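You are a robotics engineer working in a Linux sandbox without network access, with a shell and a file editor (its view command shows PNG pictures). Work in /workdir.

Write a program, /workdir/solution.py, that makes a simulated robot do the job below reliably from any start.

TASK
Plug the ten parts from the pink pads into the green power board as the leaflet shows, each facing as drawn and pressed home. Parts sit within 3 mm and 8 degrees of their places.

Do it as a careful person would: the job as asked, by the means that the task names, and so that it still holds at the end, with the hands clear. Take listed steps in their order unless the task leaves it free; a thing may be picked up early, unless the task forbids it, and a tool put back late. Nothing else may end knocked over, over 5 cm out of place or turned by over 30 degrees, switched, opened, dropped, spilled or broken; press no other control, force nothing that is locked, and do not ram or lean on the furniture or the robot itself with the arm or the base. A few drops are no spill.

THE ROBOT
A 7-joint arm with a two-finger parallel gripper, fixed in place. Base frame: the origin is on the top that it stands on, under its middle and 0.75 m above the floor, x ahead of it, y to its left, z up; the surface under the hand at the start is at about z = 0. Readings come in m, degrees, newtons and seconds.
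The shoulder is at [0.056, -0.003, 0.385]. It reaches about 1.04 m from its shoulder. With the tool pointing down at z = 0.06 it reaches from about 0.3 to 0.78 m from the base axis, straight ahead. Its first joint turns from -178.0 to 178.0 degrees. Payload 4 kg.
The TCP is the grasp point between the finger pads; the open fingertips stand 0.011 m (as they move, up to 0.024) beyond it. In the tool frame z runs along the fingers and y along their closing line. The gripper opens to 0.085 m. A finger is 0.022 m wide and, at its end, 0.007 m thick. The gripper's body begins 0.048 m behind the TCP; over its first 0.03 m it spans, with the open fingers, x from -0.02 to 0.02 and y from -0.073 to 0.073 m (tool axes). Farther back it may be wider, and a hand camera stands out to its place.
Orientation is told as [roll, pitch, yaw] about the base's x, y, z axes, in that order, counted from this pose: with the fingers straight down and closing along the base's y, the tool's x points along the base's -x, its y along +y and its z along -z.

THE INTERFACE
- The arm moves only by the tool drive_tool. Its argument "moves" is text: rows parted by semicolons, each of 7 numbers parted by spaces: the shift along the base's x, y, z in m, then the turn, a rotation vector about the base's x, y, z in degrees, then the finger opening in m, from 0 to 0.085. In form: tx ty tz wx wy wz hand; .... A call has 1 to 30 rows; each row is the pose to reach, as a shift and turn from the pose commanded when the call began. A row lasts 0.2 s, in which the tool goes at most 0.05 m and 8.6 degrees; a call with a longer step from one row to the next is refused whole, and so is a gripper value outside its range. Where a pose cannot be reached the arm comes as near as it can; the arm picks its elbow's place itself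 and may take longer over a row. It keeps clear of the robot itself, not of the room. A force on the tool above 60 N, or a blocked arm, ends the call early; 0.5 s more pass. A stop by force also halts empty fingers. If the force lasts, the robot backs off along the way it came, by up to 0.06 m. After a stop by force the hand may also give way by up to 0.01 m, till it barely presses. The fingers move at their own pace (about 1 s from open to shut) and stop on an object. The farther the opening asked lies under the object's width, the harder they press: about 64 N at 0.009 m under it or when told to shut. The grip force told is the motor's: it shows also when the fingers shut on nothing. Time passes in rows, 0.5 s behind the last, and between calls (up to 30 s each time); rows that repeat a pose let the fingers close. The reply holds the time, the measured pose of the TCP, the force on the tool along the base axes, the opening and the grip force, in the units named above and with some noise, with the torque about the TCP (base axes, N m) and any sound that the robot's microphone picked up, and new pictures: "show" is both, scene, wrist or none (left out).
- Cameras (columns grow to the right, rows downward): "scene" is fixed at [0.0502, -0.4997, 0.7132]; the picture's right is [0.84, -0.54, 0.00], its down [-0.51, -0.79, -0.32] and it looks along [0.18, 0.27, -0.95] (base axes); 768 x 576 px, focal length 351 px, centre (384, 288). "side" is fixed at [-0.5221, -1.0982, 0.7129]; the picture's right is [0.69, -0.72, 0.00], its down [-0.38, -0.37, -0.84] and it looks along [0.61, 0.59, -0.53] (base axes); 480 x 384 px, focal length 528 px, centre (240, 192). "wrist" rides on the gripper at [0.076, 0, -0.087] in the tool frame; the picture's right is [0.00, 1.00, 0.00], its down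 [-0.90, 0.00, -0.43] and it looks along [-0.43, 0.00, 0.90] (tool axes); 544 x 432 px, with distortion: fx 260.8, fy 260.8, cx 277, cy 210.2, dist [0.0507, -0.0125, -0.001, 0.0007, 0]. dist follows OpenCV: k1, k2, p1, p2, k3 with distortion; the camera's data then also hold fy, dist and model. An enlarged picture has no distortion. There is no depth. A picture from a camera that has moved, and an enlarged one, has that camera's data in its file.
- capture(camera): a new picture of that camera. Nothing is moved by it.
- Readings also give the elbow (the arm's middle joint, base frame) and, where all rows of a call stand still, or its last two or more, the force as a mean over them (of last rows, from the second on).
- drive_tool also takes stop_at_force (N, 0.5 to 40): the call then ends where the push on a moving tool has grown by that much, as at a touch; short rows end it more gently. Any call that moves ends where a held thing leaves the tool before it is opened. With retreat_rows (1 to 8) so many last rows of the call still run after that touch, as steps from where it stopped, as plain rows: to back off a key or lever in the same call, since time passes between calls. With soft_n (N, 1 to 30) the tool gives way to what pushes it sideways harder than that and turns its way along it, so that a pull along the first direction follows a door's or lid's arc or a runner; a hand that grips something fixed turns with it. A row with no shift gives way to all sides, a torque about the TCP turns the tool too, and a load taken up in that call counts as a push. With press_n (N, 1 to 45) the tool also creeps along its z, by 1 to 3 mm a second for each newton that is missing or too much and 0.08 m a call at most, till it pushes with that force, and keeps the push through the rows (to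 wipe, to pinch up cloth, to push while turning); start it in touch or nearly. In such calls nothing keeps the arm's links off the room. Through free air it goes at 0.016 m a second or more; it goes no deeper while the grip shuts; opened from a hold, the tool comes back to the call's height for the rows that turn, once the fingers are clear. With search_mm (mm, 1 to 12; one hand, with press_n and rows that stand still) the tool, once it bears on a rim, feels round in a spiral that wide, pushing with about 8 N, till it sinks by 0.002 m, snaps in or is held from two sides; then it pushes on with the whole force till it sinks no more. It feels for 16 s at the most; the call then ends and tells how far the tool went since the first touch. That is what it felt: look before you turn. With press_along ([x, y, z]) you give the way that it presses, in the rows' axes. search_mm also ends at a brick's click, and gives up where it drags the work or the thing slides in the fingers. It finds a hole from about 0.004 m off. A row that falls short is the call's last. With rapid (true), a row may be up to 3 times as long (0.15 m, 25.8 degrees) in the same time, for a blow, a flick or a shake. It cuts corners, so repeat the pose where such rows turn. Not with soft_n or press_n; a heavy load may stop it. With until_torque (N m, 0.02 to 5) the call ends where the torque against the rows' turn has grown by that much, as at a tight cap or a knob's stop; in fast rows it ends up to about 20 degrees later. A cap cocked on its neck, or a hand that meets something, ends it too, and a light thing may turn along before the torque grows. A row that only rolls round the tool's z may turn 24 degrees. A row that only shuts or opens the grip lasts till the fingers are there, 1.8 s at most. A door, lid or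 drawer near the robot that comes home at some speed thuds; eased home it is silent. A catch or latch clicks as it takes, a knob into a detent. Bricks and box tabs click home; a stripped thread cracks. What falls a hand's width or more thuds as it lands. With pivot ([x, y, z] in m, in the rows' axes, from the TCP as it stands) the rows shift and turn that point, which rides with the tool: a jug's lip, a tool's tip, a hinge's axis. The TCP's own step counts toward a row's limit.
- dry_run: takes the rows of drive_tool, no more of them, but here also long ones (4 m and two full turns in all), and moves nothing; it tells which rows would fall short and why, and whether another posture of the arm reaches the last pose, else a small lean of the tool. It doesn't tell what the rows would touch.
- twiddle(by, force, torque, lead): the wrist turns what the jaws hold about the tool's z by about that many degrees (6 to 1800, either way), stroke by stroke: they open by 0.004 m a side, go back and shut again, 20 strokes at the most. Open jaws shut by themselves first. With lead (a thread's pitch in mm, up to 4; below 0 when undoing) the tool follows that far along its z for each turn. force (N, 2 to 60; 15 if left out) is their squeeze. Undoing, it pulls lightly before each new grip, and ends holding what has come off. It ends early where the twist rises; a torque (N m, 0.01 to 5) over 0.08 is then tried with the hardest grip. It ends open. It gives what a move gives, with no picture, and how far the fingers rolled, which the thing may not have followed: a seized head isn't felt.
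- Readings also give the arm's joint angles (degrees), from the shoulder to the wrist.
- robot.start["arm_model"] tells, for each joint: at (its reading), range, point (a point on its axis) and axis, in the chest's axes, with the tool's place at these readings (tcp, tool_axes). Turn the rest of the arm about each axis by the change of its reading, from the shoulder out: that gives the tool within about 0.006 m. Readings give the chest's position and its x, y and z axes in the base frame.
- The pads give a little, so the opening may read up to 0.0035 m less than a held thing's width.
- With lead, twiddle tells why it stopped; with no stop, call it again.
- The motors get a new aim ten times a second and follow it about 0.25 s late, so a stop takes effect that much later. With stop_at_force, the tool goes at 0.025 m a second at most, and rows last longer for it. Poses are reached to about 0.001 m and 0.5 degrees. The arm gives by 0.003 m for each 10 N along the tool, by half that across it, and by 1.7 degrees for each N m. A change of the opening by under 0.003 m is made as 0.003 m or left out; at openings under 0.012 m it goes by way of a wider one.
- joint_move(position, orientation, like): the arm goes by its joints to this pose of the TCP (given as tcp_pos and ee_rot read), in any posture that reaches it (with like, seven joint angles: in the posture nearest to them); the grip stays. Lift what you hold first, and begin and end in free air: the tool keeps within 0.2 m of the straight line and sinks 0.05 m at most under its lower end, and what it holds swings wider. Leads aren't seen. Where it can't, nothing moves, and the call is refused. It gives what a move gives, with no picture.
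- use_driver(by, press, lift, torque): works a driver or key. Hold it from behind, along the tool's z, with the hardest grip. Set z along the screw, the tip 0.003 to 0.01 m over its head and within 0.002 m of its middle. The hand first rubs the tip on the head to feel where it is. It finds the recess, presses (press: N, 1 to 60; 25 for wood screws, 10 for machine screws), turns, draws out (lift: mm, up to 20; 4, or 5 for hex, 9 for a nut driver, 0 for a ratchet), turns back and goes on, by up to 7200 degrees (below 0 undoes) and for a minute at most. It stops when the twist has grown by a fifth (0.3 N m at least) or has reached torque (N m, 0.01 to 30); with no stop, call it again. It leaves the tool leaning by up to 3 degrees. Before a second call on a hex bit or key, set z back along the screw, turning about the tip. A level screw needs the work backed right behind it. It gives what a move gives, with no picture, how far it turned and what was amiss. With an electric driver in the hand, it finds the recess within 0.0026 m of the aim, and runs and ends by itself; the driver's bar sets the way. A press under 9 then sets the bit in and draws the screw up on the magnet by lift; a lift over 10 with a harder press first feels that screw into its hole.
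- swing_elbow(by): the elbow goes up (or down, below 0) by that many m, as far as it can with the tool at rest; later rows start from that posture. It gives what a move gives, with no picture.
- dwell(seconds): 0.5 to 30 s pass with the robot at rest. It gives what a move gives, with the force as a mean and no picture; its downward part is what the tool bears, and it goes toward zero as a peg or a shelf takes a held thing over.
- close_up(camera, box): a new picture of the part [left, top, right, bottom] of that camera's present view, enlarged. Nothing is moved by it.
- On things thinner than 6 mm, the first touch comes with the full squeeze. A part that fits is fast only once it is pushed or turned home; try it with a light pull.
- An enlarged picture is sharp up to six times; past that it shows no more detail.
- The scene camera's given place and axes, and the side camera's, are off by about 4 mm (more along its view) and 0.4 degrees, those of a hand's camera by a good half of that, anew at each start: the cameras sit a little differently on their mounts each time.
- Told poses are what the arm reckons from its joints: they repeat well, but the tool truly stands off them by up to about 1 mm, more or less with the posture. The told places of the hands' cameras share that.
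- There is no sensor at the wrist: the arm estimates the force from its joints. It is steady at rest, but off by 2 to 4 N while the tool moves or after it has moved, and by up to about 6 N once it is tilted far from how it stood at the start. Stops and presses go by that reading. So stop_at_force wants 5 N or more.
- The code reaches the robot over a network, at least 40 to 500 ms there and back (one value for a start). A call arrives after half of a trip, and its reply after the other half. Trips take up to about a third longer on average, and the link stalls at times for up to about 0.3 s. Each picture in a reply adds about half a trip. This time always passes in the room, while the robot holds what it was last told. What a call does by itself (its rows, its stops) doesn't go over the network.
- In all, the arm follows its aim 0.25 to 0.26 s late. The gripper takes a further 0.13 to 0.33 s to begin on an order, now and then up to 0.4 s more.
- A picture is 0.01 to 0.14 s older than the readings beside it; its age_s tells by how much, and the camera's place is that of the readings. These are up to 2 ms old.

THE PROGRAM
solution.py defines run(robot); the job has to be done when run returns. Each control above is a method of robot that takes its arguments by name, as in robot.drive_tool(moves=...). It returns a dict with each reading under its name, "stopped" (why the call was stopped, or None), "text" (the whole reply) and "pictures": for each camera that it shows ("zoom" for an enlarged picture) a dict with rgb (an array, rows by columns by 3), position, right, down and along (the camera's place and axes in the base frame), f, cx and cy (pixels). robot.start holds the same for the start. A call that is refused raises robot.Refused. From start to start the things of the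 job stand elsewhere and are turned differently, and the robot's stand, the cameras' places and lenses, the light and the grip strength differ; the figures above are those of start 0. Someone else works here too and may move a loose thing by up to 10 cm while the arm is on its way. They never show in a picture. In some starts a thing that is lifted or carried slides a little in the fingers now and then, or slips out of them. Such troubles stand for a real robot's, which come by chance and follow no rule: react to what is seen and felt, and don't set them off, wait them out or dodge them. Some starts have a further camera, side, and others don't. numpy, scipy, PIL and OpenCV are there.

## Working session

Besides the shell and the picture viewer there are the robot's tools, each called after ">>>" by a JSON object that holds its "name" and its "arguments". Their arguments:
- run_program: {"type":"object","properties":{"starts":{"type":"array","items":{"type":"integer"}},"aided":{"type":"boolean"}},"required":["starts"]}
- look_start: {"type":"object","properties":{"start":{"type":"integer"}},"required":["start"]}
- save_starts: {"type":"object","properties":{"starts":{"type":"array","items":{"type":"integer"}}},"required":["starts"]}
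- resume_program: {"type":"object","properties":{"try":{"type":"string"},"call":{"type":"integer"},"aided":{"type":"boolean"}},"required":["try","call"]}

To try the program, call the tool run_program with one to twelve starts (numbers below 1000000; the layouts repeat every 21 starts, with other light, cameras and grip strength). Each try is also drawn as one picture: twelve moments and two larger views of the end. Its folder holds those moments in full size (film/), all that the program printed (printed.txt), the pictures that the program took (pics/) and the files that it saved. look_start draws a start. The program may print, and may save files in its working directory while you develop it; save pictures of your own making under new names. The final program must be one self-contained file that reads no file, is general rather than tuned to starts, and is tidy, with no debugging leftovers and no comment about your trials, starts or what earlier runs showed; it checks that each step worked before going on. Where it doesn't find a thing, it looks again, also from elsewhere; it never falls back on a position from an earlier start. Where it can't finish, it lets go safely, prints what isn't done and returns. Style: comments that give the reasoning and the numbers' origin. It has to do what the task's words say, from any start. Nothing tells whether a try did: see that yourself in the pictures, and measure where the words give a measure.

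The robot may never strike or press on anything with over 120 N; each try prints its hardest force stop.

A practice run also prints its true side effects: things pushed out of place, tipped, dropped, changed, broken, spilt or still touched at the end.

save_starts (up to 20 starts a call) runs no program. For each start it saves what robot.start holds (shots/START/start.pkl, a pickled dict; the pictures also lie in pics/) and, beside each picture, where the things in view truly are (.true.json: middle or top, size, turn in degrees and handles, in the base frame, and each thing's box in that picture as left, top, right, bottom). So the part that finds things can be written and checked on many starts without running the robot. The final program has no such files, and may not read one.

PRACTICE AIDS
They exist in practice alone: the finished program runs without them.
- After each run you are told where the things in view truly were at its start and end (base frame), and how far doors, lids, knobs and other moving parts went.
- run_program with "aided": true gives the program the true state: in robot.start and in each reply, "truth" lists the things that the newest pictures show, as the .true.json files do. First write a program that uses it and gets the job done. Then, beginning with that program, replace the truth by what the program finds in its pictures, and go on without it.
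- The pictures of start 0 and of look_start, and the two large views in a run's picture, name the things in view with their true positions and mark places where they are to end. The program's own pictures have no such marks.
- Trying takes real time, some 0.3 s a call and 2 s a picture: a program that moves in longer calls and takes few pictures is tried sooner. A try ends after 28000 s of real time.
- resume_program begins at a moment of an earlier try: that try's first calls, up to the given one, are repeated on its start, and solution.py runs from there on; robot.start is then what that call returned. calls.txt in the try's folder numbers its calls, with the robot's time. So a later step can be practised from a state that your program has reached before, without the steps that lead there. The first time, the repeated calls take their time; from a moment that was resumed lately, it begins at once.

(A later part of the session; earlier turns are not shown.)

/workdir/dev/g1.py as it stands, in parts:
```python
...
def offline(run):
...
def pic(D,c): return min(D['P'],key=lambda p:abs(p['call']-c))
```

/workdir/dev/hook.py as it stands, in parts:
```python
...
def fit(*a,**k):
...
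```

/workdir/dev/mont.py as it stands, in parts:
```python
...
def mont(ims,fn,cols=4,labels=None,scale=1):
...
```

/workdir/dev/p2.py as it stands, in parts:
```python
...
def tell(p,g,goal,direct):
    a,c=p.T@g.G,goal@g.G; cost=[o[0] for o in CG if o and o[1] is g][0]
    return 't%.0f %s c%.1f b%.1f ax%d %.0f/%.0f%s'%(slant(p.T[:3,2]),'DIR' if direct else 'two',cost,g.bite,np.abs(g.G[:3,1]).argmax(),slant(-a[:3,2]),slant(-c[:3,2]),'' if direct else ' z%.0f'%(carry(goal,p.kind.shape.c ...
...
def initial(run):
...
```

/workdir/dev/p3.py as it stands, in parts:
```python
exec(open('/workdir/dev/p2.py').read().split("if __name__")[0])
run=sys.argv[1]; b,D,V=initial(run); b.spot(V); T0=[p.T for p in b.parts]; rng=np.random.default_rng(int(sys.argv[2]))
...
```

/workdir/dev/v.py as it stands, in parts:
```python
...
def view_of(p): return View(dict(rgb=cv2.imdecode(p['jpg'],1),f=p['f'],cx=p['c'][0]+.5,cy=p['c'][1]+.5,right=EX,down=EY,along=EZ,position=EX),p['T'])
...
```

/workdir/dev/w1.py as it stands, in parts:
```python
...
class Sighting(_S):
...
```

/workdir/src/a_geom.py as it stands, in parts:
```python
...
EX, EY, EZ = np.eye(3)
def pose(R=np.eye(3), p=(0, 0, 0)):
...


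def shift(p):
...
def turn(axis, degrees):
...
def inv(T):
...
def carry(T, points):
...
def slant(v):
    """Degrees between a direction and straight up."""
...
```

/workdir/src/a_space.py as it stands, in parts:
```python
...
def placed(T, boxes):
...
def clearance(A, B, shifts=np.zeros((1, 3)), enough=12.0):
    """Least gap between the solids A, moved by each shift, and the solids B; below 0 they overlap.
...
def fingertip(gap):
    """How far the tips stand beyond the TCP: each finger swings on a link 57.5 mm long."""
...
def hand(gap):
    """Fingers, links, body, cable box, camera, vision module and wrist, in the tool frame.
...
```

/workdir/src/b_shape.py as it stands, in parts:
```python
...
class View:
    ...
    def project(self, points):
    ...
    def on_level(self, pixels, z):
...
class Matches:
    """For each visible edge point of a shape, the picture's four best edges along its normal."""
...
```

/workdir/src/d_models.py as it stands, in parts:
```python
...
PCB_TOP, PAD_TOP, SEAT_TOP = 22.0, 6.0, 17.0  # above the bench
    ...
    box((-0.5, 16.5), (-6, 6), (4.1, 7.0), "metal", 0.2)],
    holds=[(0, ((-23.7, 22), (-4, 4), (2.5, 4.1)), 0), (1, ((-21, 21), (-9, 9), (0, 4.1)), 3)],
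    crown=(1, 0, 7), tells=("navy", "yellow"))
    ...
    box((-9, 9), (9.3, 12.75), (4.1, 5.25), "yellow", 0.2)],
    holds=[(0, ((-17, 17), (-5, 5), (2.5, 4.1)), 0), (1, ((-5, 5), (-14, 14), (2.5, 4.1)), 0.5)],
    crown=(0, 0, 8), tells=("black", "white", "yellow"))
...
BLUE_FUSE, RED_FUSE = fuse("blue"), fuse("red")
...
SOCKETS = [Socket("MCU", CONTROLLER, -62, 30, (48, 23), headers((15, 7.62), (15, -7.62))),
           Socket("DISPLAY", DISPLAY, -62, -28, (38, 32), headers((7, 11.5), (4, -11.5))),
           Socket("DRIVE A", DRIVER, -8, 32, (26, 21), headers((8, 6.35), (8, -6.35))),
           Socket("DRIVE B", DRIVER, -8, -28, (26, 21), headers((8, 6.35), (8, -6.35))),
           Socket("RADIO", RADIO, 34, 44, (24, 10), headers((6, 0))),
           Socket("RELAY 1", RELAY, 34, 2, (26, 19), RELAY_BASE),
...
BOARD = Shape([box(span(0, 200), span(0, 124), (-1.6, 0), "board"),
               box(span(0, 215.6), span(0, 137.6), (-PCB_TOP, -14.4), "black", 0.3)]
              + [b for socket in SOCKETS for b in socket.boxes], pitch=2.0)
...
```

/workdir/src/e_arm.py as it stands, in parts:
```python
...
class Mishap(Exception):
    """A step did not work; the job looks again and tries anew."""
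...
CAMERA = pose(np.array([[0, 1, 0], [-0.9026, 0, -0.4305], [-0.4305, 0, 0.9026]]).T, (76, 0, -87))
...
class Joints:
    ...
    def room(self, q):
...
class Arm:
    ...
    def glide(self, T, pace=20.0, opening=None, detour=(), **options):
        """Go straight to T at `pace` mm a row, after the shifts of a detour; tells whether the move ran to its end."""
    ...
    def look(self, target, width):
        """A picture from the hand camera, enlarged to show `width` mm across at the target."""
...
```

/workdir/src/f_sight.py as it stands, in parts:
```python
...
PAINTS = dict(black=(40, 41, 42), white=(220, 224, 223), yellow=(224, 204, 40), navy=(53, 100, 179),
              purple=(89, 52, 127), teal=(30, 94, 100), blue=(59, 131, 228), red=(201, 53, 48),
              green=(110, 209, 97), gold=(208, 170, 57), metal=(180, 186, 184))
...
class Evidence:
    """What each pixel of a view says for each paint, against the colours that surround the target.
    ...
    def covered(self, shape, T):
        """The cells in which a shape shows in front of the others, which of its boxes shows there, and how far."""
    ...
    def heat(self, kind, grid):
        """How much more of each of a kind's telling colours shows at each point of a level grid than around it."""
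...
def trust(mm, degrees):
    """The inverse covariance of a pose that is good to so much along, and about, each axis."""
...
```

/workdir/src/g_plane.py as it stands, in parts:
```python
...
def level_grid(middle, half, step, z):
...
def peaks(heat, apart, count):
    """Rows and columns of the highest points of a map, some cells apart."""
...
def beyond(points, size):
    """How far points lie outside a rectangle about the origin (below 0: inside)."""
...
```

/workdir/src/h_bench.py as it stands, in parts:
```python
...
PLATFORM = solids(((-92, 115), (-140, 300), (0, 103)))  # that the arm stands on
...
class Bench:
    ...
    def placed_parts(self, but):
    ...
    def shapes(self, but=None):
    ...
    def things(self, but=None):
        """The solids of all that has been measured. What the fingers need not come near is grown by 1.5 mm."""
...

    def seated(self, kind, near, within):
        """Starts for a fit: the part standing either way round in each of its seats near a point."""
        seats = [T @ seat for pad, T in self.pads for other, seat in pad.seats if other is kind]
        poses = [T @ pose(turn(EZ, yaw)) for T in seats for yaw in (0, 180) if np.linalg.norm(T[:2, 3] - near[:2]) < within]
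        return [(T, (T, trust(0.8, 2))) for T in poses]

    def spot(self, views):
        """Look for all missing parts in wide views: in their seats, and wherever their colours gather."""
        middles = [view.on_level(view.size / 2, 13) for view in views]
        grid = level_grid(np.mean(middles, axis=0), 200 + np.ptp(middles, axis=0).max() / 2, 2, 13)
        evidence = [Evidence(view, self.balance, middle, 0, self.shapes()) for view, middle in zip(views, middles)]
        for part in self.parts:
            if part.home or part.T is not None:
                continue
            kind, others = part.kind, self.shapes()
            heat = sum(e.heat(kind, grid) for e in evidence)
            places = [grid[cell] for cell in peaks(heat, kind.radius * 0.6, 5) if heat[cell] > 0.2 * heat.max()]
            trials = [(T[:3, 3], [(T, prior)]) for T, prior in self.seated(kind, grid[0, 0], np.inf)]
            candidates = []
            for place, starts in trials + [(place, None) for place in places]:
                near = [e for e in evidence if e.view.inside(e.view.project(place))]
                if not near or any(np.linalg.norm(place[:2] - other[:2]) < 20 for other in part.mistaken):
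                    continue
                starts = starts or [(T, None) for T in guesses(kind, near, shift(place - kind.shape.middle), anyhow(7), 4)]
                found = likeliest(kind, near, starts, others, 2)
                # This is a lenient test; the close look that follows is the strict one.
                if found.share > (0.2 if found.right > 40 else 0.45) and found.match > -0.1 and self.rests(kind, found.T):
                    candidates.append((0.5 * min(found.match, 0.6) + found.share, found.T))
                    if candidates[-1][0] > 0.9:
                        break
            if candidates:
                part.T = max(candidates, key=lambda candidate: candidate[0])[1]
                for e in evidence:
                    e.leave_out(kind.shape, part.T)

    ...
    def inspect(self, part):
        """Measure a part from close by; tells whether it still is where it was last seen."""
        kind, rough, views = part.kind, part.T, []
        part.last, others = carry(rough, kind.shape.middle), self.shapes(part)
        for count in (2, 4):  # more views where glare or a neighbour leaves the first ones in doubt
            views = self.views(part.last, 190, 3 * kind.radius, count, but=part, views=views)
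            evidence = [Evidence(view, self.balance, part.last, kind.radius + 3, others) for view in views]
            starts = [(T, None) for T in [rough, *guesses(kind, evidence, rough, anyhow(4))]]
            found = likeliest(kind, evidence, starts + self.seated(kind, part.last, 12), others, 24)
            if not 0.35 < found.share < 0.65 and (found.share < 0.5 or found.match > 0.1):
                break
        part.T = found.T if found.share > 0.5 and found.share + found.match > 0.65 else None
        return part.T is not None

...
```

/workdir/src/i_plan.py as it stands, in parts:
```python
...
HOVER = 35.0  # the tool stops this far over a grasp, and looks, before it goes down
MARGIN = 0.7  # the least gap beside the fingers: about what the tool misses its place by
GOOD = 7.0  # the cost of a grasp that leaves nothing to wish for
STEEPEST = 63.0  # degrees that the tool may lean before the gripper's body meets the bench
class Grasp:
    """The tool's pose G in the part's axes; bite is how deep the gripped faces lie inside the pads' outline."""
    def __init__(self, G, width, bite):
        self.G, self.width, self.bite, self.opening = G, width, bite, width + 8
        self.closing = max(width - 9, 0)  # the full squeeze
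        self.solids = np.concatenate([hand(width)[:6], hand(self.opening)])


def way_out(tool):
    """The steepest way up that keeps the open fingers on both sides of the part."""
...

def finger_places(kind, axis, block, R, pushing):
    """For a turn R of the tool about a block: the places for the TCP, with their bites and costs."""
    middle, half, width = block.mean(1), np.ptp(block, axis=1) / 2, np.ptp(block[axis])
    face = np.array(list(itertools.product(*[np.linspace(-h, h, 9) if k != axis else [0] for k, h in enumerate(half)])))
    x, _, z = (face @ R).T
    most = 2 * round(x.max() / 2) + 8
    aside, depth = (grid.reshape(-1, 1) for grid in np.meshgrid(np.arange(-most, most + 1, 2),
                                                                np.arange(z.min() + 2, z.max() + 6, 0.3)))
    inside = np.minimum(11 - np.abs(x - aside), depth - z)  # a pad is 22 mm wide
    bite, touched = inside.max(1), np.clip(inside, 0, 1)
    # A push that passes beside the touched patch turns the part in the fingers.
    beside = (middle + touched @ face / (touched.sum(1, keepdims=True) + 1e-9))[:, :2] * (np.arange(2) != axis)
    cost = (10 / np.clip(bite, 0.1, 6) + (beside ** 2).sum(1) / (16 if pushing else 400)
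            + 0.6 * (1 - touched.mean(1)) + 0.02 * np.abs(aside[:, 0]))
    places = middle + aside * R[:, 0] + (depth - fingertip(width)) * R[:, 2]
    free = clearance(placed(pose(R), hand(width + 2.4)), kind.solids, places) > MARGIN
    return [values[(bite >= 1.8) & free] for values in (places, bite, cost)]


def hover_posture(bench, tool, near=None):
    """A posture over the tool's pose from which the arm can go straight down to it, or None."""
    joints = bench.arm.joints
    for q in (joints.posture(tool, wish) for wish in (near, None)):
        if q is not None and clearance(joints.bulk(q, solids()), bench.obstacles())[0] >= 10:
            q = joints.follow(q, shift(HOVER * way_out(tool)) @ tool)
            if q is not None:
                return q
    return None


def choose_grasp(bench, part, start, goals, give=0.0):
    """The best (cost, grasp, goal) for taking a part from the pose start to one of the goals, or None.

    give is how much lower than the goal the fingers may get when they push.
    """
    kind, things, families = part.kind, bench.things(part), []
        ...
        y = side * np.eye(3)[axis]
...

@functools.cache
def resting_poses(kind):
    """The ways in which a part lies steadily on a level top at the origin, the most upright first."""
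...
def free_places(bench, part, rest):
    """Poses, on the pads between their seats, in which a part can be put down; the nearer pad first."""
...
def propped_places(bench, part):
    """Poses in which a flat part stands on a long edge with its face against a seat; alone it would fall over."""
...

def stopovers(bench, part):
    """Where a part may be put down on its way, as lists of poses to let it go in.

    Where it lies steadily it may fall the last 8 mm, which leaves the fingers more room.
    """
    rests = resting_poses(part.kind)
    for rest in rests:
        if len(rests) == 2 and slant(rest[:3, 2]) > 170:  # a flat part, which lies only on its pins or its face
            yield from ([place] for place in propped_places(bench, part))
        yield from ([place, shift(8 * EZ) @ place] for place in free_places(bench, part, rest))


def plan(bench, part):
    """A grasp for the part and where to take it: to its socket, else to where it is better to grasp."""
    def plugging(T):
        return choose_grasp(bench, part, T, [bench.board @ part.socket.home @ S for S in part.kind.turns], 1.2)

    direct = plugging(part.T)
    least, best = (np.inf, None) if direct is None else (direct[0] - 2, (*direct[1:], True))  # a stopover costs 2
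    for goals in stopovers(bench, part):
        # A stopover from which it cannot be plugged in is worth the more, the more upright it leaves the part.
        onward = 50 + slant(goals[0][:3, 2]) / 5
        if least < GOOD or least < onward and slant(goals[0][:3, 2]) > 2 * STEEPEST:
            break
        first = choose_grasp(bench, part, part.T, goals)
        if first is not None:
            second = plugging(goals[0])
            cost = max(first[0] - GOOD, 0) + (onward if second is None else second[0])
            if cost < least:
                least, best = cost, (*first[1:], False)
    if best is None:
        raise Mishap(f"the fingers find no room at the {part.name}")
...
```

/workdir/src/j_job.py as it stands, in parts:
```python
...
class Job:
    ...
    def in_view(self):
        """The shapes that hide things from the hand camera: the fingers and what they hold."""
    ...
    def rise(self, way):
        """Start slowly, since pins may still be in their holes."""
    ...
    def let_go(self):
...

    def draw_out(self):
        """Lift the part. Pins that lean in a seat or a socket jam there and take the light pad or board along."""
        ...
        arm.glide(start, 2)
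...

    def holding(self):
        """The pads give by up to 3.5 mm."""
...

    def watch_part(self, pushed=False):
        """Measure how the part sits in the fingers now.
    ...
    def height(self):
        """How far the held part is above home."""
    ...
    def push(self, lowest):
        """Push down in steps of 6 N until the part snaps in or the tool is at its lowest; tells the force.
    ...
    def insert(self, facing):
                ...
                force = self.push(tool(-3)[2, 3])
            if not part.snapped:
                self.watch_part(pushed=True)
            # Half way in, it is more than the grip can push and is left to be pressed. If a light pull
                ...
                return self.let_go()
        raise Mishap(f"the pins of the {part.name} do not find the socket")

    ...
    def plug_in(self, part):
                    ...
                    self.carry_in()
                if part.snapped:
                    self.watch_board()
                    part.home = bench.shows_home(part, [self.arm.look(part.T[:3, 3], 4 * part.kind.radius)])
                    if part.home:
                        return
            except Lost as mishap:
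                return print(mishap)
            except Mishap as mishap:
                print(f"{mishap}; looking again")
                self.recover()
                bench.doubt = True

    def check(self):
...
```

```bash
cd /workdir && python - <<'E'
s=open('src/i_plan.py').read()
head=s[:s.index('def finger_places')]
hover=s[s.index('def hover_posture'):s.index('def choose_grasp')]
mid=s[s.index('@functools.cache\ndef resting_poses'):s.index('def stopovers')]
new=head+hover+'''class Family:
    """The grasps that close on one block of a part with the tool turned by R: a place for the TCP makes one of them."""

    def __init__(self, kind, axis, block, cost, R):
        self.kind, self.axis, self.block, self.cost, self.R, self.width = kind, axis, block, cost, R, np.ptp(block[axis])

    @functools.cached_property
    def grasps(self):
        """The places for the TCP, their bites and costs, and how far they grip beside the line of a push."""
        middle, half, R = self.block.mean(1), np.ptp(self.block, axis=1) / 2, self.R
        face = np.array(list(itertools.product(*[np.linspace(-h, h, 11) if k != self.axis else [0] for k, h in enumerate(half)])))
        x, _, z = (face @ R).T
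        most = 2 * round(x.max() / 2) + 8
        aside, depth = (grid.reshape(-1, 1) for grid in np.meshgrid(np.arange(-most, most + 1, 2),
                                                                    np.arange(z.min() + 1.5, z.max() + 6, 0.3)))
        inside = np.minimum(11 - np.abs(x - aside), depth - z)  # a pad is 22 mm wide
        bite, touched = inside.max(1), np.clip(inside, 0, 1)
        beside = (middle + touched @ face / (touched.sum(1, keepdims=True) + 1e-9))[:, :2] * (np.arange(2) != self.axis)
        cost = 10 / np.clip(bite, 0.1, 6) + 0.6 * (1 - touched.mean(1)) + 0.02 * np.abs(aside[:, 0])
        places = middle + aside * R[:, 0] + (depth - fingertip(self.width)) * R[:, 2]
        free = clearance(placed(pose(R), hand(self.width + 2.4)), self.kind.solids, places) > MARGIN
        return [values[(bite >= 1.8) & free] for values in (places, bite, cost, np.linalg.norm(beside, axis=1))]


@functools.cache
def families(kind):
    """One for each hold, either way round, and every 5 degrees about its axis."""
    found = []
    for (axis, block, cost), side, pitch in itertools.product(kind.holds, (1, -1), range(0, 360, 5)):
        y = side * np.eye(3)[axis]
        z = turn(y, pitch) @ (EY if axis == 2 else EZ)
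        found.append(Family(kind, axis, block, cost, np.array([np.cross(y, z), y, z]).T))
    return found


class Site:
    """A pose of a part among the other things, and what grasps cost there. In its socket, the part is pushed."""

    def __init__(self, bench, part, T, cost=0.0, pushed=False):
        self.bench, self.things, self.T, self.cost, self.pushed = bench, bench.things(part), T, cost, pushed
        leans = np.degrees(np.arccos(np.clip([-T[2, :3] @ family.R[:, 2] for family in families(part.kind)], -1, 1)))
        self.leans = {family: lean for family, lean in zip(families(part.kind), leans) if lean < STEEPEST}
        self.strain, self.crowding = functools.cache(self.strain), functools.cache(self.crowding)

    def strain(self, family):
        """The cost of the tool's turn."""
        tool = self.T @ pose(family.R, family.block.mean(1) - 20 * family.R[:, 2])
        cost = self.cost + (self.leans[family] / 45) ** 2 + 0.5 * self.bench.arm.joints.best(tool)[1]
        # The pins and the socket are seen best from about 30 degrees aside.
        glance = slant(tool[:3, :3] @ (CAMERA[:3, 3] - 24 * EZ))
        return cost + self.pushed * (family.cost + ((glance - 30) / 45) ** 2)

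    def crowding(self, family):
        """The cost of each of a family's grasps for the little room that it has."""
        places, _, _, beside = family.grasps
        T = shift(-1.2 * self.pushed * EZ) @ self.T  # the fingers get that much lower when they push
        there, shifts = placed(T @ pose(family.R), Grasp(None, family.width, 0).solids), places @ T[:3, :3].T
        gaps = np.minimum(clearance(there, self.things, shifts, 3), clearance(there[12:], self.bench.clutter, shifts, 3))
        # A push that passes beside the gripped patch turns the part in the fingers.
        return np.where(gaps > MARGIN, 0.12 * (3 - gaps) ** 2 + (beside / (4 if self.pushed else 28)) ** 2, np.inf)

    def admits(self, grasp):
        """Whether the hand can come down to a grasp."""
        tool = self.T @ grasp.G
        return (clearance(placed(tool, grasp.solids), self.things, np.outer(range(3, 36, 4), way_out(tool))).min() > MARGIN
                and hover_posture(self.bench, tool) is not None)


def choose_grasp(start, goals):
    """The best (cost, grasp, pose) for taking a part from one site to one of some others; cost inf if there is none."""
    options = [(start.strain(family) + goal.strain(family), family, goal)
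               for goal in goals for family in goal.leans if family in start.leans and len(family.grasps[0])]
    best = np.inf, None, None
    for strain, family, goal in sorted(options, key=lambda option: option[0]):
        places, bites, costs, _ = family.grasps
        costs = strain + costs + start.crowding(family)
        if costs.min() < best[0]:
            costs += goal.crowding(family)
            grasp = Grasp(pose(family.R, places[costs.argmin()]), family.width, bites[costs.argmin()])
            if costs.min() < best[0] and start.admits(grasp) and goal.admits(grasp):
                best = costs.min(), grasp, goal.T
        if strain + 10 / 6 > best[0]:
            break
    return best


'''+mid+'''def stopovers(bench, part):
    """Where a part may be put down on its way, and how far it may fall there; that leaves the fingers more room."""
    rests = resting_poses(part.kind)
    for rest in rests:
        if len(rests) == 2 and slant(rest[:3, 2]) > 170:  # a flat part, which lies only on its pins or its face
            yield from ((place, 4) for place in propped_places(bench, part))
        yield from ((place, 8) for place in free_places(bench, part, rest))


def plan(bench, part):
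    """A grasp for the part, the pose to take it to, and whether that is its socket or only a better place to grasp it."""
    start = Site(bench, part, part.T)
    socket = [Site(bench, part, bench.board @ part.socket.home @ S, pushed=True) for S in part.kind.turns]
    least, *best = *choose_grasp(start, socket), True
    least -= 2  # a stopover must be worth its trouble
    for place, fall in stopovers(bench, part):
        tilt = slant(place[:3, 2])
        # Where it cannot be plugged in from either, it should at least lie in another way, and more upright.
        onward = 50 + tilt / 5 + 40 * (place[2, :3] @ part.T[2, :3] > 0.95)
        if least < GOOD or least < 50 + tilt / 5 and tilt > 2 * STEEPEST:
            break
        stop = Site(bench, part, place)
        cost, *first = choose_grasp(start, [stop, Site(bench, part, shift(fall * EZ) @ place, 2)])
        if cost < np.inf:
            cost = max(cost - GOOD, 0) + min(choose_grasp(stop, socket)[0], onward)
            if cost < least:
                least, best = cost, (*first, False)
    if least == np.inf:
        raise Mishap(f"the fingers find no room at the {part.name}")
    return best
'''
open('src/i_plan.py','w').write(new)
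s=open('src/d_models.py').read()
s=s.replace("""holds=[(0, ((-23.7, 22), (-4, 4), (2.5, 4.1)), 0), (1, ((-21, 21), (-9, 9), (0, 4.1)), 3)],""",
"""holds=[(0, ((-23.7, 22), (-4, 4), (2.5, 4.1)), 0), (0, ((-22, 22), (-9, 9), (2.5, 4.1)), 0),
           (1, ((-21, 21), (-9, 9), (0, 4.1)), 3)],""")
s=s.replace("""holds=[(0, ((-17, 17), (-5, 5), (2.5, 4.1)), 0), (1, ((-5, 5), (-14, 14), (2.5, 4.1)), 0.5)],""",
"""holds=[(0, ((-17, 17), (-14, 14), (2.5, 4.1)), 0), (1, ((-17, 17), (-14, 14), (2.5, 4.1)), 0.5)],""")
open('src/d_models.py','w').write(s)
s=open('dev/p2.py').read()
s=s.replace("if o and o[1] is g","if o[1] is g")
open('dev/p2.py','w').write(s)
E
(timeout 550 python dev/p3.py 038_start0 0 c > /tmp/a.txt 2>&1 &  timeout 550 python dev/p3.py 038_start1 1 > /tmp/b.txt 2>&1; wait); cat /tmp/a.txt /tmp/b.txt
```

```text
t1 two c8.6 b2.7 ax1 15/15 z14 | t0 DIR c1.8 b6.0 ax0 0/0 11s
controlle [248.  24.] 6 t178 two c5.3 b4.8 ax1 2/2 z14 | t178 two c3.2 b4.9 ax1 7/7 z6 | t178 two c3.2 b4.9 ax1 7/7 z6 | t178 two c3.2 b4.9 ax1 7/7 z6 57s
display   [137. -72.] 6 t180 two c5.9 b4.8 ax0 35/55 z6 | t98 two c8.0 b5.1 ax0 43/55 z14 | t0 DIR c3.1 b6.0 ax1 5/5 2s
driver    [-126.  -18.] 0 t101 two c2.9 b6.6 ax0 16/16 z6 | t101 DIR c7.2 b5.4 ax0 61/40 11s
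driver    [-229.   42.] 6 t104 two c7.2 b8.1 ax1 44/60 z14 | t0 DIR c2.4 b9.9 ax1 0/0 3s
driver    [-69. 114.] 0 t131 two c2.3 b8.4 ax1 19/30 z6 | t180 two c2.5 b7.6 ax1 25/24 z6 | t131 two c2.5 b7.6 ax1 24/25 z6 | t180 two c2.5 b7.6 ax1 25/24 z6 36s
driver    [111.  33.] 22 t180 two c3.8 b6.0 ax0 45/34 z6 | t101 DIR c7.6 b5.1 ax0 56/45 16s
radio     [148.   4.] 6 t90 DIR c5.9 b6.0 ax0 45/45 0s
relay     [ 44. -33.] 22 t90 two c2.1 b6.6 ax1 0/0 z6 | t90 DIR c5.5 b10.7 ax1 50/40 3s
relay     [ 231. -108.] 0 t90 two c5.2 b5.4 ax2 31/60 z6 | t90 DIR c6.3 b9.3 ax1 50/40 2s
relay     [-209.  -11.] 6 t180 two c4.8 b8.6 ax1 55/35 z6 | t90 DIR c5.3 b10.6 ax1 60/30 5s
blue fuse [-274.  -24.] 6 NOROOM 3s
blue fuse [ 48. -44.] 22 t180 two c6.8 b1.9 ax0 15/15 z6 | t180 two c9.8 b2.4 ax0 35/59 z14 | t86 DIR c9.1 b2.1 ax0 46/40 15s
terminal  [-77. -83.] 0 t90 DIR c7.6 b5.1 ax0 45/45 0s
terminal  [ 74. 114.] 0 t90 two c4.8 b5.4 ax2 35/55 z6 | t90 DIR c5.6 b6.0 ax0 50/40 1s
terminal  [-24.  57.] 22 t180 two c8.4 b4.2 ax0 50/40 z14 | t90 DIR c5.4 b6.3 ax0 55/35 4s
controlle [ 7. 99.] 0 t178 two c2.6 b5.1 ax1 2/2 z6 | t178 two c2.6 b5.1 ax1 2/2 z6 | t178 two c2.6 b5.1 ax1 2/2 z6 | t178 two c2.6 b5.1 ax1 2/2 z6 41s
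display   [269. -42.] 6 t180 two c4.5 b3.1 ax1 15/15 z6 | t180 two c8.3 b3.2 ax0 35/55 z10 | t98 two c7.3 b6.0 ax0 43/55 z14 | t0 DIR c2.0 b6.3 ax0 0/0 8s
driver    [-50.   8.] 22 NOROOM 7s
driver    [-102.   58.] 22 t104 two c10.6 b2.4 ax1 44/60 z14 | t0 DIR c2.3 b9.9 ax1 0/0 2s
driver    [-62. -63.] 22 t131 two c4.1 b6.0 ax1 14/35 z6 | t180 two c3.8 b7.2 ax0 50/29 z6 | t101 DIR c7.1 b5.4 ax0 61/40 21s
driver    [ -9. 106.] 0 t180 two c3.6 b7.2 ax0 35/44 z6 | t101 DIR c7.1 b5.4 ax0 61/40 13s
radio     [120.   6.] 6 t90 two c3.7 b3.3 ax0 0/0 z6 | t90 DIR c7.2 b2.7 ax0 45/45 8s
relay     [282.  -9.] 6 t90 two c2.3 b9.3 ax2 20/20 z6 | t90 DIR c5.9 b10.2 ax1 55/35 1s
relay     [-12. -96.] 0 t90 two c3.5 b6.6 ax0 25/25 z6 | t90 DIR c5.4 b7.4 ax0 60/30 2s
relay     [211.  21.] 6 t180 two c4.5 b7.2 ax1 50/40 z6 | t90 DIR c5.4 b10.6 ax1 55/35 1s
blue fuse [8. 8.] 22 NOROOM 5s
blue fuse [-251.   78.] 6 t180 two c4.2 b5.0 ax0 35/35 z6 | t180 two c10.1 b2.4 ax0 50/44 z14 | t86 DIR c9.0 b2.1 ax0 46/40 14s
terminal  [278. -71.] 6 t90 two c2.2 b6.0 ax2 10/10 z6 | t90 DIR c5.3 b6.3 ax0 55/35 1s
terminal  [192.  89.] 6 t90 two c8.1 b4.2 ax2 55/35 z14 | t90 DIR c5.6 b6.0 ax0 50/40 1s
terminal  [161. -63.] 6 t180 two c6.7 b6.0 ax0 40/50 z14 | t90 DIR c6.1 b6.0 ax0 45/45 2s
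```

```bash
cd /workdir && python - <<'E'
s=open('src/i_plan.py').read()
s=s[:s.index('def plan(bench')]+'''def plan(bench, part):
    """A grasp for the part, the pose to take it to, and whether that is its socket or only a better place to grasp it."""
    socket = [Site(bench, part, bench.board @ part.socket.home @ S, pushed=True) for S in part.kind.turns]
    stops = [(Site(bench, part, place), Site(bench, part, shift(fall * EZ) @ place, 2)) for place, fall in stopovers(bench, part)]

    @functools.cache
    def way(site, most):
        """The best way on from a site with so many stopovers at most. Its cost is 2 for each, and what its grasps lack."""
        cost, *step = choose_grasp(site, socket)
        best = max(cost - GOOD, 0), *step, True
        for count, stop in enumerate(stops * (most > 0)):
            if best[0] < 2 * most + 0.5 + count / 100:  # the longer the search, the less particular
                break
            if most > 1 or way(stop[0], 0)[0] + 2 < best[0]:
                cost, *step = choose_grasp(site, stop)
                cost = max(cost - GOOD, 0) + 2
                if cost < best[0] and cost + way(stop[0], most - 1)[0] < best[0]:
                    best = cost + way(stop[0], most - 1)[0], *step, False
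        return best

    start = Site(bench, part, part.T)
    for most in (1, 2, 3):
        cost, *step = way(start, most)
        if cost < np.inf:
            return step
    raise Mishap(f"the fingers find no room at the {part.name}")
'''
s=s.replace("GOOD = 7.0 ","GOOD = 6.0 ")
open('src/i_plan.py','w').write(s)
E
cat > /tmp/t2.py <<'E'
exec(open('/workdir/dev/p2.py').read().split("if __name__")[0])
b,D,V=initial('038_start0'); b.spot(V); p=b.parts[0]; p.T=None
rest=resting_poses(p.kind)[1]; P=list(propped_places(b,p)); print(len(P))
F=list(free_places(b,p,rest)); print(len(F))
st=Site(b,p,F[0]); 
for place in P[:3]:
    g=Site(b,p,place)
    fs=[f for f in g.leans if f in st.leans and len(f.grasps[0])]
    print([(f.axis,f.width,round(st.strain(f),1),round(g.strain(f),1),int(np.isfinite(st.crowding(f)).sum()),int(np.isfinite(g.crowding(f)).sum()),int(np.isfinite(g.crowding(f)+st.crowding(f)).sum())) for f in fs if f.width==44])
E
python /tmp/t2.py | sed 's/np.float64//g'
```

```text
38
45
[(0, (44.0), (0.8), (inf), 0, 0, 0), (0, (44.0), (0.9), (1.6), 0, 0, 0), (0, (44.0), (1.0), (1.2), 0, 0, 0), (0, (44.0), (1.1), (1.0), 0, 0, 0), (0, (44.0), (1.3), (0.8), 0, 0, 0), (0, (44.0), (1.6), (0.6), 0, 0, 0), (0, (44.0), (1.9), (0.4), 0, 38, 0), (0, (44.0), (1.8), (0.4), 0, 81, 0), (0, (44.0), (1.5), (0.6), 0, 80, 0), (0, (44.0), (1.3), (0.8), 0, 70, 0), (0, (44.0), (1.1), (1.0), 0, 56, 0), (0, (44.0), (1.0), (1.2), 0, 0, 0), (0, (44.0), (0.9), (1.6), 0, 0, 0), (0, (44.0), (0.8), (inf), 0, 0, 0)]
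[(0, (44.0), (0.8), (inf), 0, 0, 0), (0, (44.0), (0.9), (inf), 0, 0, 0), (0, (44.0), (1.0), (inf), 0, 0, 0), (0, (44.0), (1.1), (inf), 0, 0, 0), (0, (44.0), (1.3), (inf), 0, 0, 0), (0, (44.0), (1.6), (0.7), 0, 0, 0), (0, (44.0), (1.9), (0.5), 0, 0, 0), (0, (44.0), (1.8), (0.5), 0, 0, 0), (0, (44.0), (1.5), (0.7), 0, 0, 0), (0, (44.0), (1.3), (inf), 0, 0, 0), (0, (44.0), (1.1), (inf), 0, 0, 0), (0, (44.0), (1.0), (inf), 0, 0, 0), (0, (44.0), (0.9), (inf), 0, 0, 0), (0, (44.0), (0.8), (inf), 0, 0, 0)]
[(0, (44.0), (0.8), (1.9), 0, 0, 0), (0, (44.0), (0.9), (1.5), 0, 0, 0), (0, (44.0), (1.0), (1.2), 0, 7, 0), (0, (44.0), (1.1), (1.0), 0, 14, 0), (0, (44.0), (1.3), (0.8), 0, 21, 0), (0, (44.0), (1.6), (0.6), 0, 40, 0), (0, (44.0), (1.9), (0.4), 0, 46, 0), (0, (44.0), (1.8), (0.4), 0, 46, 0), (0, (44.0), (1.5), (0.6), 0, 40, 0), (0, (44.0), (1.3), (0.8), 0, 21, 0), (0, (44.0), (1.1), (1.0), 0, 14, 0), (0, (44.0), (1.0), (1.2), 0, 7, 0), (0, (44.0), (0.9), (1.5), 0, 0, 0), (0, (44.0), (0.8), (1.9), 0, 0, 0)]
```

```bash
cd /workdir && (timeout 550 python dev/p3.py 038_start0 0 c > /tmp/a.txt 2>&1 &  timeout 550 python dev/p3.py 038_start1 1 > /tmp/b.txt 2>&1; wait); cat /tmp/a.txt /tmp/b.txt | grep -v "^relay\|^termin"
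```

```text
t1 two c6.5 b3.0 ax1 25/25 z6 | t0 DIR c5.2 b3.1 ax0 5/5 18s
controlle [248.  24.] 6 t178 two c2.8 b5.1 ax1 2/2 z6 | t178 two c8.9 b1.8 ax0 50/40 z6 | t98 two c1.7 b9.0 ax0 3/5 z6 | t98 DIR c6.2 b4.8 ax0 43/55 93s
display   [137. -72.] 6 t180 two c5.9 b4.8 ax0 35/55 z6 | t98 two c5.1 b5.5 ax0 38/60 z6 | t0 DIR c5.5 b6.7 ax0 20/20 23s
driver    [-126.  -18.] 0 t101 two c2.9 b6.6 ax0 16/16 z6 | t101 DIR c7.2 b5.4 ax0 61/40 13s
driver    [-229.   42.] 6 t104 two c7.2 b8.1 ax1 44/60 z14 | t0 DIR c2.4 b9.9 ax1 0/0 9s
driver    [-69. 114.] 0 t131 two c2.6 b6.1 ax1 24/25 z6 | t180 two c5.1 b4.5 ax0 35/44 z6 | t101 DIR c7.6 b5.1 ax0 56/45 46s
driver    [111.  33.] 22 t180 two c3.7 b8.2 ax0 40/39 z6 | t101 DIR c7.6 b5.1 ax0 56/45 11s
radio     [148.   4.] 6 t90 DIR c5.9 b6.0 ax0 45/45 1s
blue fuse [-274.  -24.] 6 NOROOM 8s
blue fuse [ 48. -44.] 22 t180 two c5.8 b2.6 ax0 5/5 z6 | t180 two c8.8 b3.6 ax0 60/34 z14 | t86 DIR c7.4 b2.8 ax0 56/30 20s
controlle [ 7. 99.] 0 t178 two c2.5 b5.1 ax1 3/3 z6 | t178 two c7.7 b2.4 ax0 55/35 z6 | t98 DIR c8.1 b3.3 ax0 53/45 37s
display   [269. -42.] 6 t180 two c4.5 b3.1 ax1 15/15 z6 | t180 two c6.6 b2.9 ax0 35/55 z6 | t98 two c5.2 b5.9 ax0 38/60 z6 | t0 DIR c2.5 b6.2 ax0 5/5 34s
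driver    [-50.   8.] 22 NOROOM 22s
driver    [-102.   58.] 22 t104 two c10.6 b2.4 ax1 44/60 z14 | t0 DIR c2.3 b9.9 ax1 0/0 22s
driver    [-62. -63.] 22 t131 two c4.1 b6.0 ax1 14/35 z6 | t180 two c3.8 b7.2 ax0 50/29 z6 | t101 DIR c7.1 b5.4 ax0 61/40 43s
driver    [ -9. 106.] 0 t180 two c3.6 b7.2 ax0 35/44 z6 | t101 DIR c7.1 b5.4 ax0 61/40 9s
radio     [120.   6.] 6 t90 two c3.7 b3.3 ax0 0/0 z6 | t90 DIR c7.2 b2.7 ax0 45/45 5s
blue fuse [8. 8.] 22 NOROOM 10s
blue fuse [-251.   78.] 6 t180 two c3.9 b5.1 ax0 30/30 z6 | t180 two c8.6 b3.6 ax0 60/34 z14 | t86 DIR c7.5 b2.8 ax0 56/30 23s
```

```bash
cd /workdir && python - <<'E'
s=open('src/i_plan.py').read()
s=s.replace("best = max(cost - GOOD, 0), *step, True","best = (cost / FAIR) ** 2, *step, True")
s=s.replace("cost = max(cost - GOOD, 0) + 2","cost = (cost / FAIR) ** 2 + 2")
s=s.replace("Its cost is 2 for each, and what its grasps lack.","Each costs 2, and a fair grasp 1.")
s=s.replace("GOOD = 6.0  # the cost of a grasp that leaves nothing to wish for","FAIR = 4.2  # the cost of a fair grasp; the best cost about 2")
open('src/i_plan.py','w').write(s)
s=open('src/d_models.py').read()
s=s.replace("(0, ((-22, 22), (-9, 9), (2.5, 4.1)), 0),","(0, ((-22, 22), (-9, 9), (2.5, 4.1)), 2),")
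open('src/d_models.py','w').write(s)
E
cat > dev/p4.py <<'E'
exec(open('/workdir/dev/p2.py').read().split("if __name__")[0])
import collections
b,D,V=initial('038_start1'); b.spot(V); T0=[p.T for p in b.parts]; rng=np.random.default_rng(0)
relax=int(sys.argv[1])
if relax:
    MARGIN=.2
    def gi(self,G,width,bite):
        self.G, self.width, self.bite, self.opening = G, width, bite, width + 4
        self.closing = max(width - 9, 0); self.solids = np.concatenate([hand(width)[:6], hand(self.opening)])
    Grasp.__init__=gi
for i,p in enumerate(b.parts):
    if i in(3,6,8): continue
    for k,q in enumerate(b.parts): q.home=k<i; q.T=T0[k]
    p.T=None; things=b.things(); res=collections.defaultdict(list); R=resting_poses(p.kind)
    for n in range(70):
        rest=R[rng.integers(len(R))]
        while 1:
            c=carry(b.row,(rng.uniform(-280,280),rng.uniform(-75,75),0))
            for z in (0,6,22):
                T=pose(turn(EZ,rng.uniform(0,360)),c+z*EZ)@rest; g=clearance(placed(shift(.3*EZ)@T,p.kind.solids),things)[0]
                if -1.5<g<.5 and clearance(placed(shift(2*EZ)@T,p.kind.solids),things)[0]>0: break
            else: continue
            break
        st=Site(b,p,T)
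        if relax:
            st.things=st.things.copy(); n_sh=len(np.concatenate([PLATFORM,b.stand]+[k.solids for k,_ in b.placed_parts(p)])); st.things[1:1+n_sh,4]-=1.2
        res[z].append(any(len(f.grasps[0]) and np.isfinite(st.crowding(f)).any() and np.isfinite(st.strain(f)) for f in sorted(st.leans,key=st.leans.get)))
    print('%-9s'%p.kind.name[:9],{z:'%d/%d'%(len(v)-sum(v),len(v)) for z,v in sorted(res.items())},flush=True)
E
(timeout 550 python dev/p4.py 0 > /tmp/a.txt 2>&1 &  timeout 550 python dev/p4.py 1 > /tmp/b.txt 2>&1; wait); paste /tmp/a.txt /tmp/b.txt
```

```text
controlle {0: '0/4', 6: '2/32', 22: '0/34'}	controlle {0: '0/4', 6: '1/32', 22: '0/34'}
display   {0: '0/5', 6: '1/40', 22: '0/25'}	display   {0: '0/5', 6: '0/40', 22: '0/25'}
driver    {0: '0/8', 6: '6/46', 22: '0/16'}	driver    {0: '0/8', 6: '4/46', 22: '0/16'}
radio     {0: '4/7', 6: '6/40', 22: '5/23'}	radio     {0: '3/7', 6: '1/40', 22: '2/23'}
relay     {0: '0/9', 6: '1/40', 22: '0/21'}	relay     {0: '0/9', 6: '0/40', 22: '0/21'}
blue fuse {0: '2/8', 6: '5/42', 22: '2/20'}	blue fuse {0: '1/8', 6: '4/42', 22: '2/20'}
terminal  {0: '0/3', 6: '0/42', 22: '2/25'}	terminal  {0: '0/3', 6: '0/42', 22: '0/25'}
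```

```bash
cd /workdir && python - <<'E'
s=open('src/i_plan.py').read()
s=s.replace("G, width, bite, width + 8","G, width, bite, width + 6")
open('src/i_plan.py','w').write(s)

s=open('src/j_job.py').read()
old=s[s.index("    def draw_out(self):"):s.index("    def holding(self):")]
new='''    def comes_free(self, shape, where, height):
        """Lift the held part a little; tells whether the pad or board that its pins were in stayed behind.

        These are so light that they would come along before the force reading showed it.
        """
        pins = (self.arm.T @ self.held)[:3, 3]
        self.arm.glide(shift(height * EZ) @ self.arm.aim, 2)
        view = self.arm.look(pins, 220)
        now, _ = max((fit(shape, S, [view], (4, 2, 1), (S, trust(3, 3)), self.in_view())
                      for S in (where, shift(0.8 * height * EZ) @ where)), key=lambda found: found[1])
        return carry(now @ inv(where), pins)[2] - pins[2] < height / 3

    def draw_out(self):
        """Lift the part. Pins that lean in a seat or a socket jam there, so it is set upright first."""
        arm, bench, T = self.arm, self.bench, self.arm.T @ self.held
        holes = [(pad.shape, where, seat) for pad, where in bench.pads for _, seat in pad.seats]
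        holes += [(BOARD, bench.board, socket.home) for socket in SOCKETS]
        shape, where, hole = min(holes, key=lambda h: np.linalg.norm((h[1] @ h[2] - T)[:3, 3]))
        if np.linalg.norm((where @ hole - T)[:3, 3]) > 6 or slant(T[:3, 2]) > 12:
            return self.rise((HOVER + 10) * EZ)
        pins, upright = carry(T, -3 * EZ), turn(np.cross(T[:3, 2], EZ), slant(T[:3, 2]))
        start, aside = arm.T, np.cross(where[:3, 3] - pins, EZ)
        for lean in (0, 2, -2, 4, -4):
            arm.glide(shift(pins) @ pose(turn(aside, lean) @ upright) @ shift(-pins) @ start, 2)
            if self.comes_free(shape, where, 15):
                return self.rise((HOVER - 5) * EZ)
        arm.glide(start, 2)
        self.let_go()
        raise Mishap(f"the {self.part.name} sticks where it is")

'''
s=s.replace(old,new)
old=s[s.index("            if not part.snapped:\n                self.watch_part(pushed=True)"):s.index("        raise Mishap(f\"the pins of the")]
new='''            if part.snapped:
                return self.let_go()
            with contextlib.suppress(Mishap):  # the hand must not go anywhere before the part is known to be free
                self.watch_part(pushed=True)
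            # Half way in, it is more than the grip can push and is left to be pressed.
            if force > 25 and 1.5 < self.height() < length - 2.4:
                return self.let_go()
            pushed = arm.aim
            if not self.comes_free(BOARD, bench.board, np.clip(length + 8 - self.height(), 8, 16)):
                arm.glide(pushed, 2)  # it is fast, though no snap was heard
                return self.let_go()
'''
s=s.replace(old,new)
open('src/j_job.py','w').write(s)

s=open('src/h_bench.py').read()
s=s.replace('''    def seated(self, kind, near, within):
        """Starts for a fit: the part standing either way round in each of its seats near a point."""
        seats = [T @ seat for pad, T in self.pads for other, seat in pad.seats if other is kind]
''','''    def seated(self, part, near, within):
        """Starts for a fit: the part standing either way round in each of its seats, or its socket, near a point."""
        seats = [T @ seat for pad, T in self.pads for kind, seat in pad.seats if kind is part.kind]
        seats += [self.board @ part.socket.home] * (part.last is not None)
''')
s=s.replace("self.seated(kind, grid[0, 0], np.inf)","self.seated(part, grid[0, 0], np.inf)").replace("self.seated(kind, part.last, 12)","self.seated(part, part.last, 12)")
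s=s.replace('''np.ptp(middles, axis=0).max() / 2, 2, 13)
''','''np.ptp(middles, axis=0).max() / 2, 2, 13)
        grid[beyond(carry(inv(self.board), grid), BOARD.size[:2]) < 0, 2] = PCB_TOP + 9
''')
open('src/h_bench.py','w').write(s)
E
cat > /tmp/t3.py <<'E'
exec(open('/workdir/dev/g1.py').read())
b,D=offline('038_start1')
P=[p for p in D['P'] if 560<p['call']<612]
ims=[]
for p in P:
    v=view_of(p); px=v.project(np.array([464.3,-374.3,13]))
    if v.inside(px,5):
        print(p['call'],px.round(),round(np.linalg.norm(v.T[:3,3]-[464,-374,13])),round(v.f))
        im=cv2.copyMakeBorder(v.rgb,100,100,100,100,0); x,y=px.astype(int)+100; ims.append(cv2.resize(im[y-40:y+40,x-40:x+40],(240,240),interpolation=cv2.INTER_CUBIC))
mont(ims[:12],'pics/m1.png',6)
E
python /tmp/t3.py
```

```text
561 [247. 225.] 485 284
569 [214. 287.] 285 497
572 [343. 273.] 305 499
579 [114. 202.] 313 470
582 [255. 352.] 329 470
589 [314. 281.] 289 469
592 [346. 175.] 290 471
611 [322. 366.] 361 471
```

View /workdir/pics/m1.png

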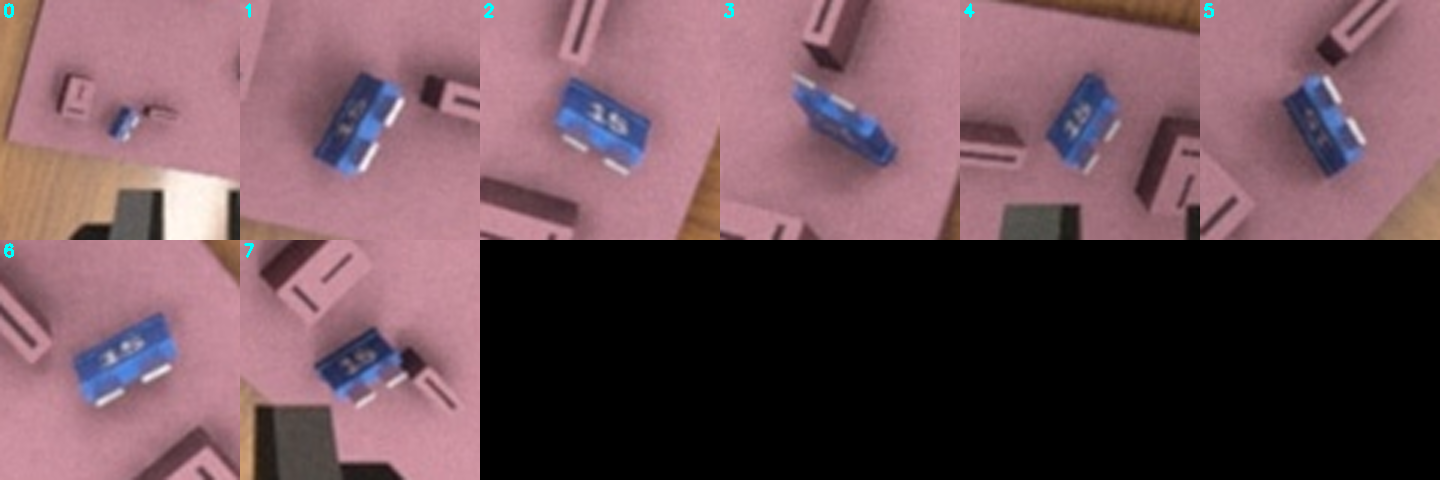

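```bash
cd /workdir && cat > /tmp/t3.py <<'E'
exec(open('/workdir/dev/g1.py').read())
b,D=offline('038_start1')
for p in b.parts[7:]: p.home=False; p.T=None
tgt=np.array([464.3,-374.3,13]); k=BLUE_FUSE
Tt=[v for v in D['P'] if v['call'] in range(830,838) and v['tag']=='insp'][0]['items'][0][1]
for cs in ((569,572),(579,582),(589,592)):
    V=[view_of(pic(D,c)) for c in cs]
    ev=[Evidence(v,b.balance,v.on_level(v.size/2,13),0,b.shapes()) for v in V]
    grid=level_grid(tgt,150,2,13); heat=sum(e.heat(k,grid) for e in ev)
    print('peaks',[(grid[c][:2].round().tolist(),round(float(heat[c]),3)) for c in peaks(heat,k.radius*.6,3)])
    s=Sighting(k,ev,Tt,b.shapes()); print(' true',s.right,s.match,s.share)
    for e,v in zip(ev,V):
        cells,boxes,_=e.covered(k.shape,s.T); m=boxes<2; rgb=(v.rgb*b.balance)[cells][m]; sy=e.says[(*cells,list(PAINTS).index('blue'))][m]
        o=np.argsort(rgb.sum(1)); print('   ',[(rgb[i].round().astype(int).tolist(),round(float(sy[i]),1)) for i in o[(np.array([.1,.3,.5,.7,.9])*len(o)).astype(int)]])
print(b.balance)
E
python /tmp/t3.py
```

```text
peaks [([464.0, -374.0], 0.183), ([450.0, -366.0], 0.004), ([478.0, -382.0], 0.002)]
 true -33.164001122775844 -0.10180117326322805 0.42511357905123254
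    [([54, 49, 80], -0.8), ([69, 55, 79], -0.8), ([73, 69, 88], -0.3), ([109, 81, 96], -1.0), ([91, 123, 192], 0.6)]
    [([77, 76, 118], -0.7), ([71, 79, 139], -0.4), ([72, 96, 150], 0.4), ([77, 116, 184], 0.8), ([90, 133, 210], 1.0)]
peaks [([464.0, -376.0], 0.108), ([456.0, -362.0], 0.008), ([358.0, -272.0], 0.006)]
 true -72.14605516235609 -0.2539784523024678 0.3737263941130823
    [([69, 59, 89], -0.9), ([69, 64, 103], -0.8), ([74, 75, 113], -0.2), ([86, 83, 118], -0.3), ([81, 109, 170], 0.6)]
    [([65, 54, 86], -0.8), ([54, 60, 107], -0.1), ([68, 73, 106], -0.2), ([79, 83, 124], -0.2), ([102, 103, 127], -0.0)]
peaks [([464.0, -374.0], 0.162), ([364.0, -290.0], 0.004), ([466.0, -390.0], 0.003)]
 true -1.5923757825010796 -0.0046620813529527376 0.43954180252710295
    [([49, 46, 68], -0.8), ([57, 51, 74], -0.8), ([69, 54, 82], -0.9), ([84, 76, 99], -0.8), ([108, 113, 161], 0.6)]
    [([75, 82, 125], 0.2), ([75, 87, 141], 0.0), ([74, 100, 167], 0.4), ([118, 124, 155], 0.7), ([95, 132, 210], 0.9)]
[0.99 1.   1.  ]
```

```bash
cd /workdir && cat dev/mont.py; cat >> /tmp/t3.py <<'E'
v=view_of(pic(D,572)); x,y=v.project(tgt).astype(int)
for r_ in range(y-8,y+12,3): print([tuple(int(a) for a in v.rgb[r_,c]) for c in range(x-12,x+13,6)])
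ims=[]
for c in (569,572,579,582,589,592):
    v=view_of(pic(D,c)); x,y=v.project(tgt).astype(int); im=cv2.resize(v.rgb[y-40:y+40,x-40:x+40],(240,240),interpolation=cv2.INTER_CUBIC)
    m=Matches(k.shape,Tt,v,.6)
    for q in m.pixels: cv2.circle(im,tuple(((q-[x-40,y-40]+.5)*3).astype(int).tolist()),1,(255,255,0),-1)
    ims.append(im)
mont(ims,'pics/m1.png',6)
E
python /tmp/t3.py | tail -7
```

```text
import pickle,cv2,numpy as np
def mont(ims,fn,cols=4,labels=None,scale=1):
    ims=[cv2.resize(m,None,fx=scale,fy=scale,interpolation=cv2.INTER_AREA if scale<1 else cv2.INTER_CUBIC) if scale!=1 else m for m in ims]
    h=max(m.shape[0] for m in ims); w=max(m.shape[1] for m in ims); cols=min(cols,len(ims)); rows=(len(ims)+cols-1)//cols
    W=np.zeros((h*rows,w*cols,3),np.uint8)
    for i,m in enumerate(ims):
        m=np.ascontiguousarray(m).copy()
        cv2.putText(m,str(labels[i] if labels else i),(3,16),0,.55,(0,255,255),2)
        W[h*(i//cols):h*(i//cols)+m.shape[0],w*(i%cols):w*(i%cols)+m.shape[1]]=m
    cv2.imwrite(fn,W[...,::-1])
[(84, 80, 132), (55, 74, 135), (70, 71, 115), (140, 104, 120), (162, 112, 124)]
[(77, 91, 150), (62, 81, 142), (118, 121, 159), (82, 76, 117), (147, 105, 128)]
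[(91, 132, 211), (66, 93, 157), (131, 134, 165), (91, 96, 135), (88, 83, 122)]
[(101, 118, 185), (83, 109, 175), (88, 105, 161), (148, 145, 171), (65, 84, 145)]
[(136, 116, 145), (105, 100, 145), (83, 135, 218), (106, 120, 168), (59, 77, 140)]
[(156, 122, 133), (132, 116, 134), (89, 128, 203), (88, 115, 189), (63, 81, 144)]
[(159, 111, 123), (179, 143, 155), (117, 103, 139), (107, 104, 159), (105, 129, 201)]
```

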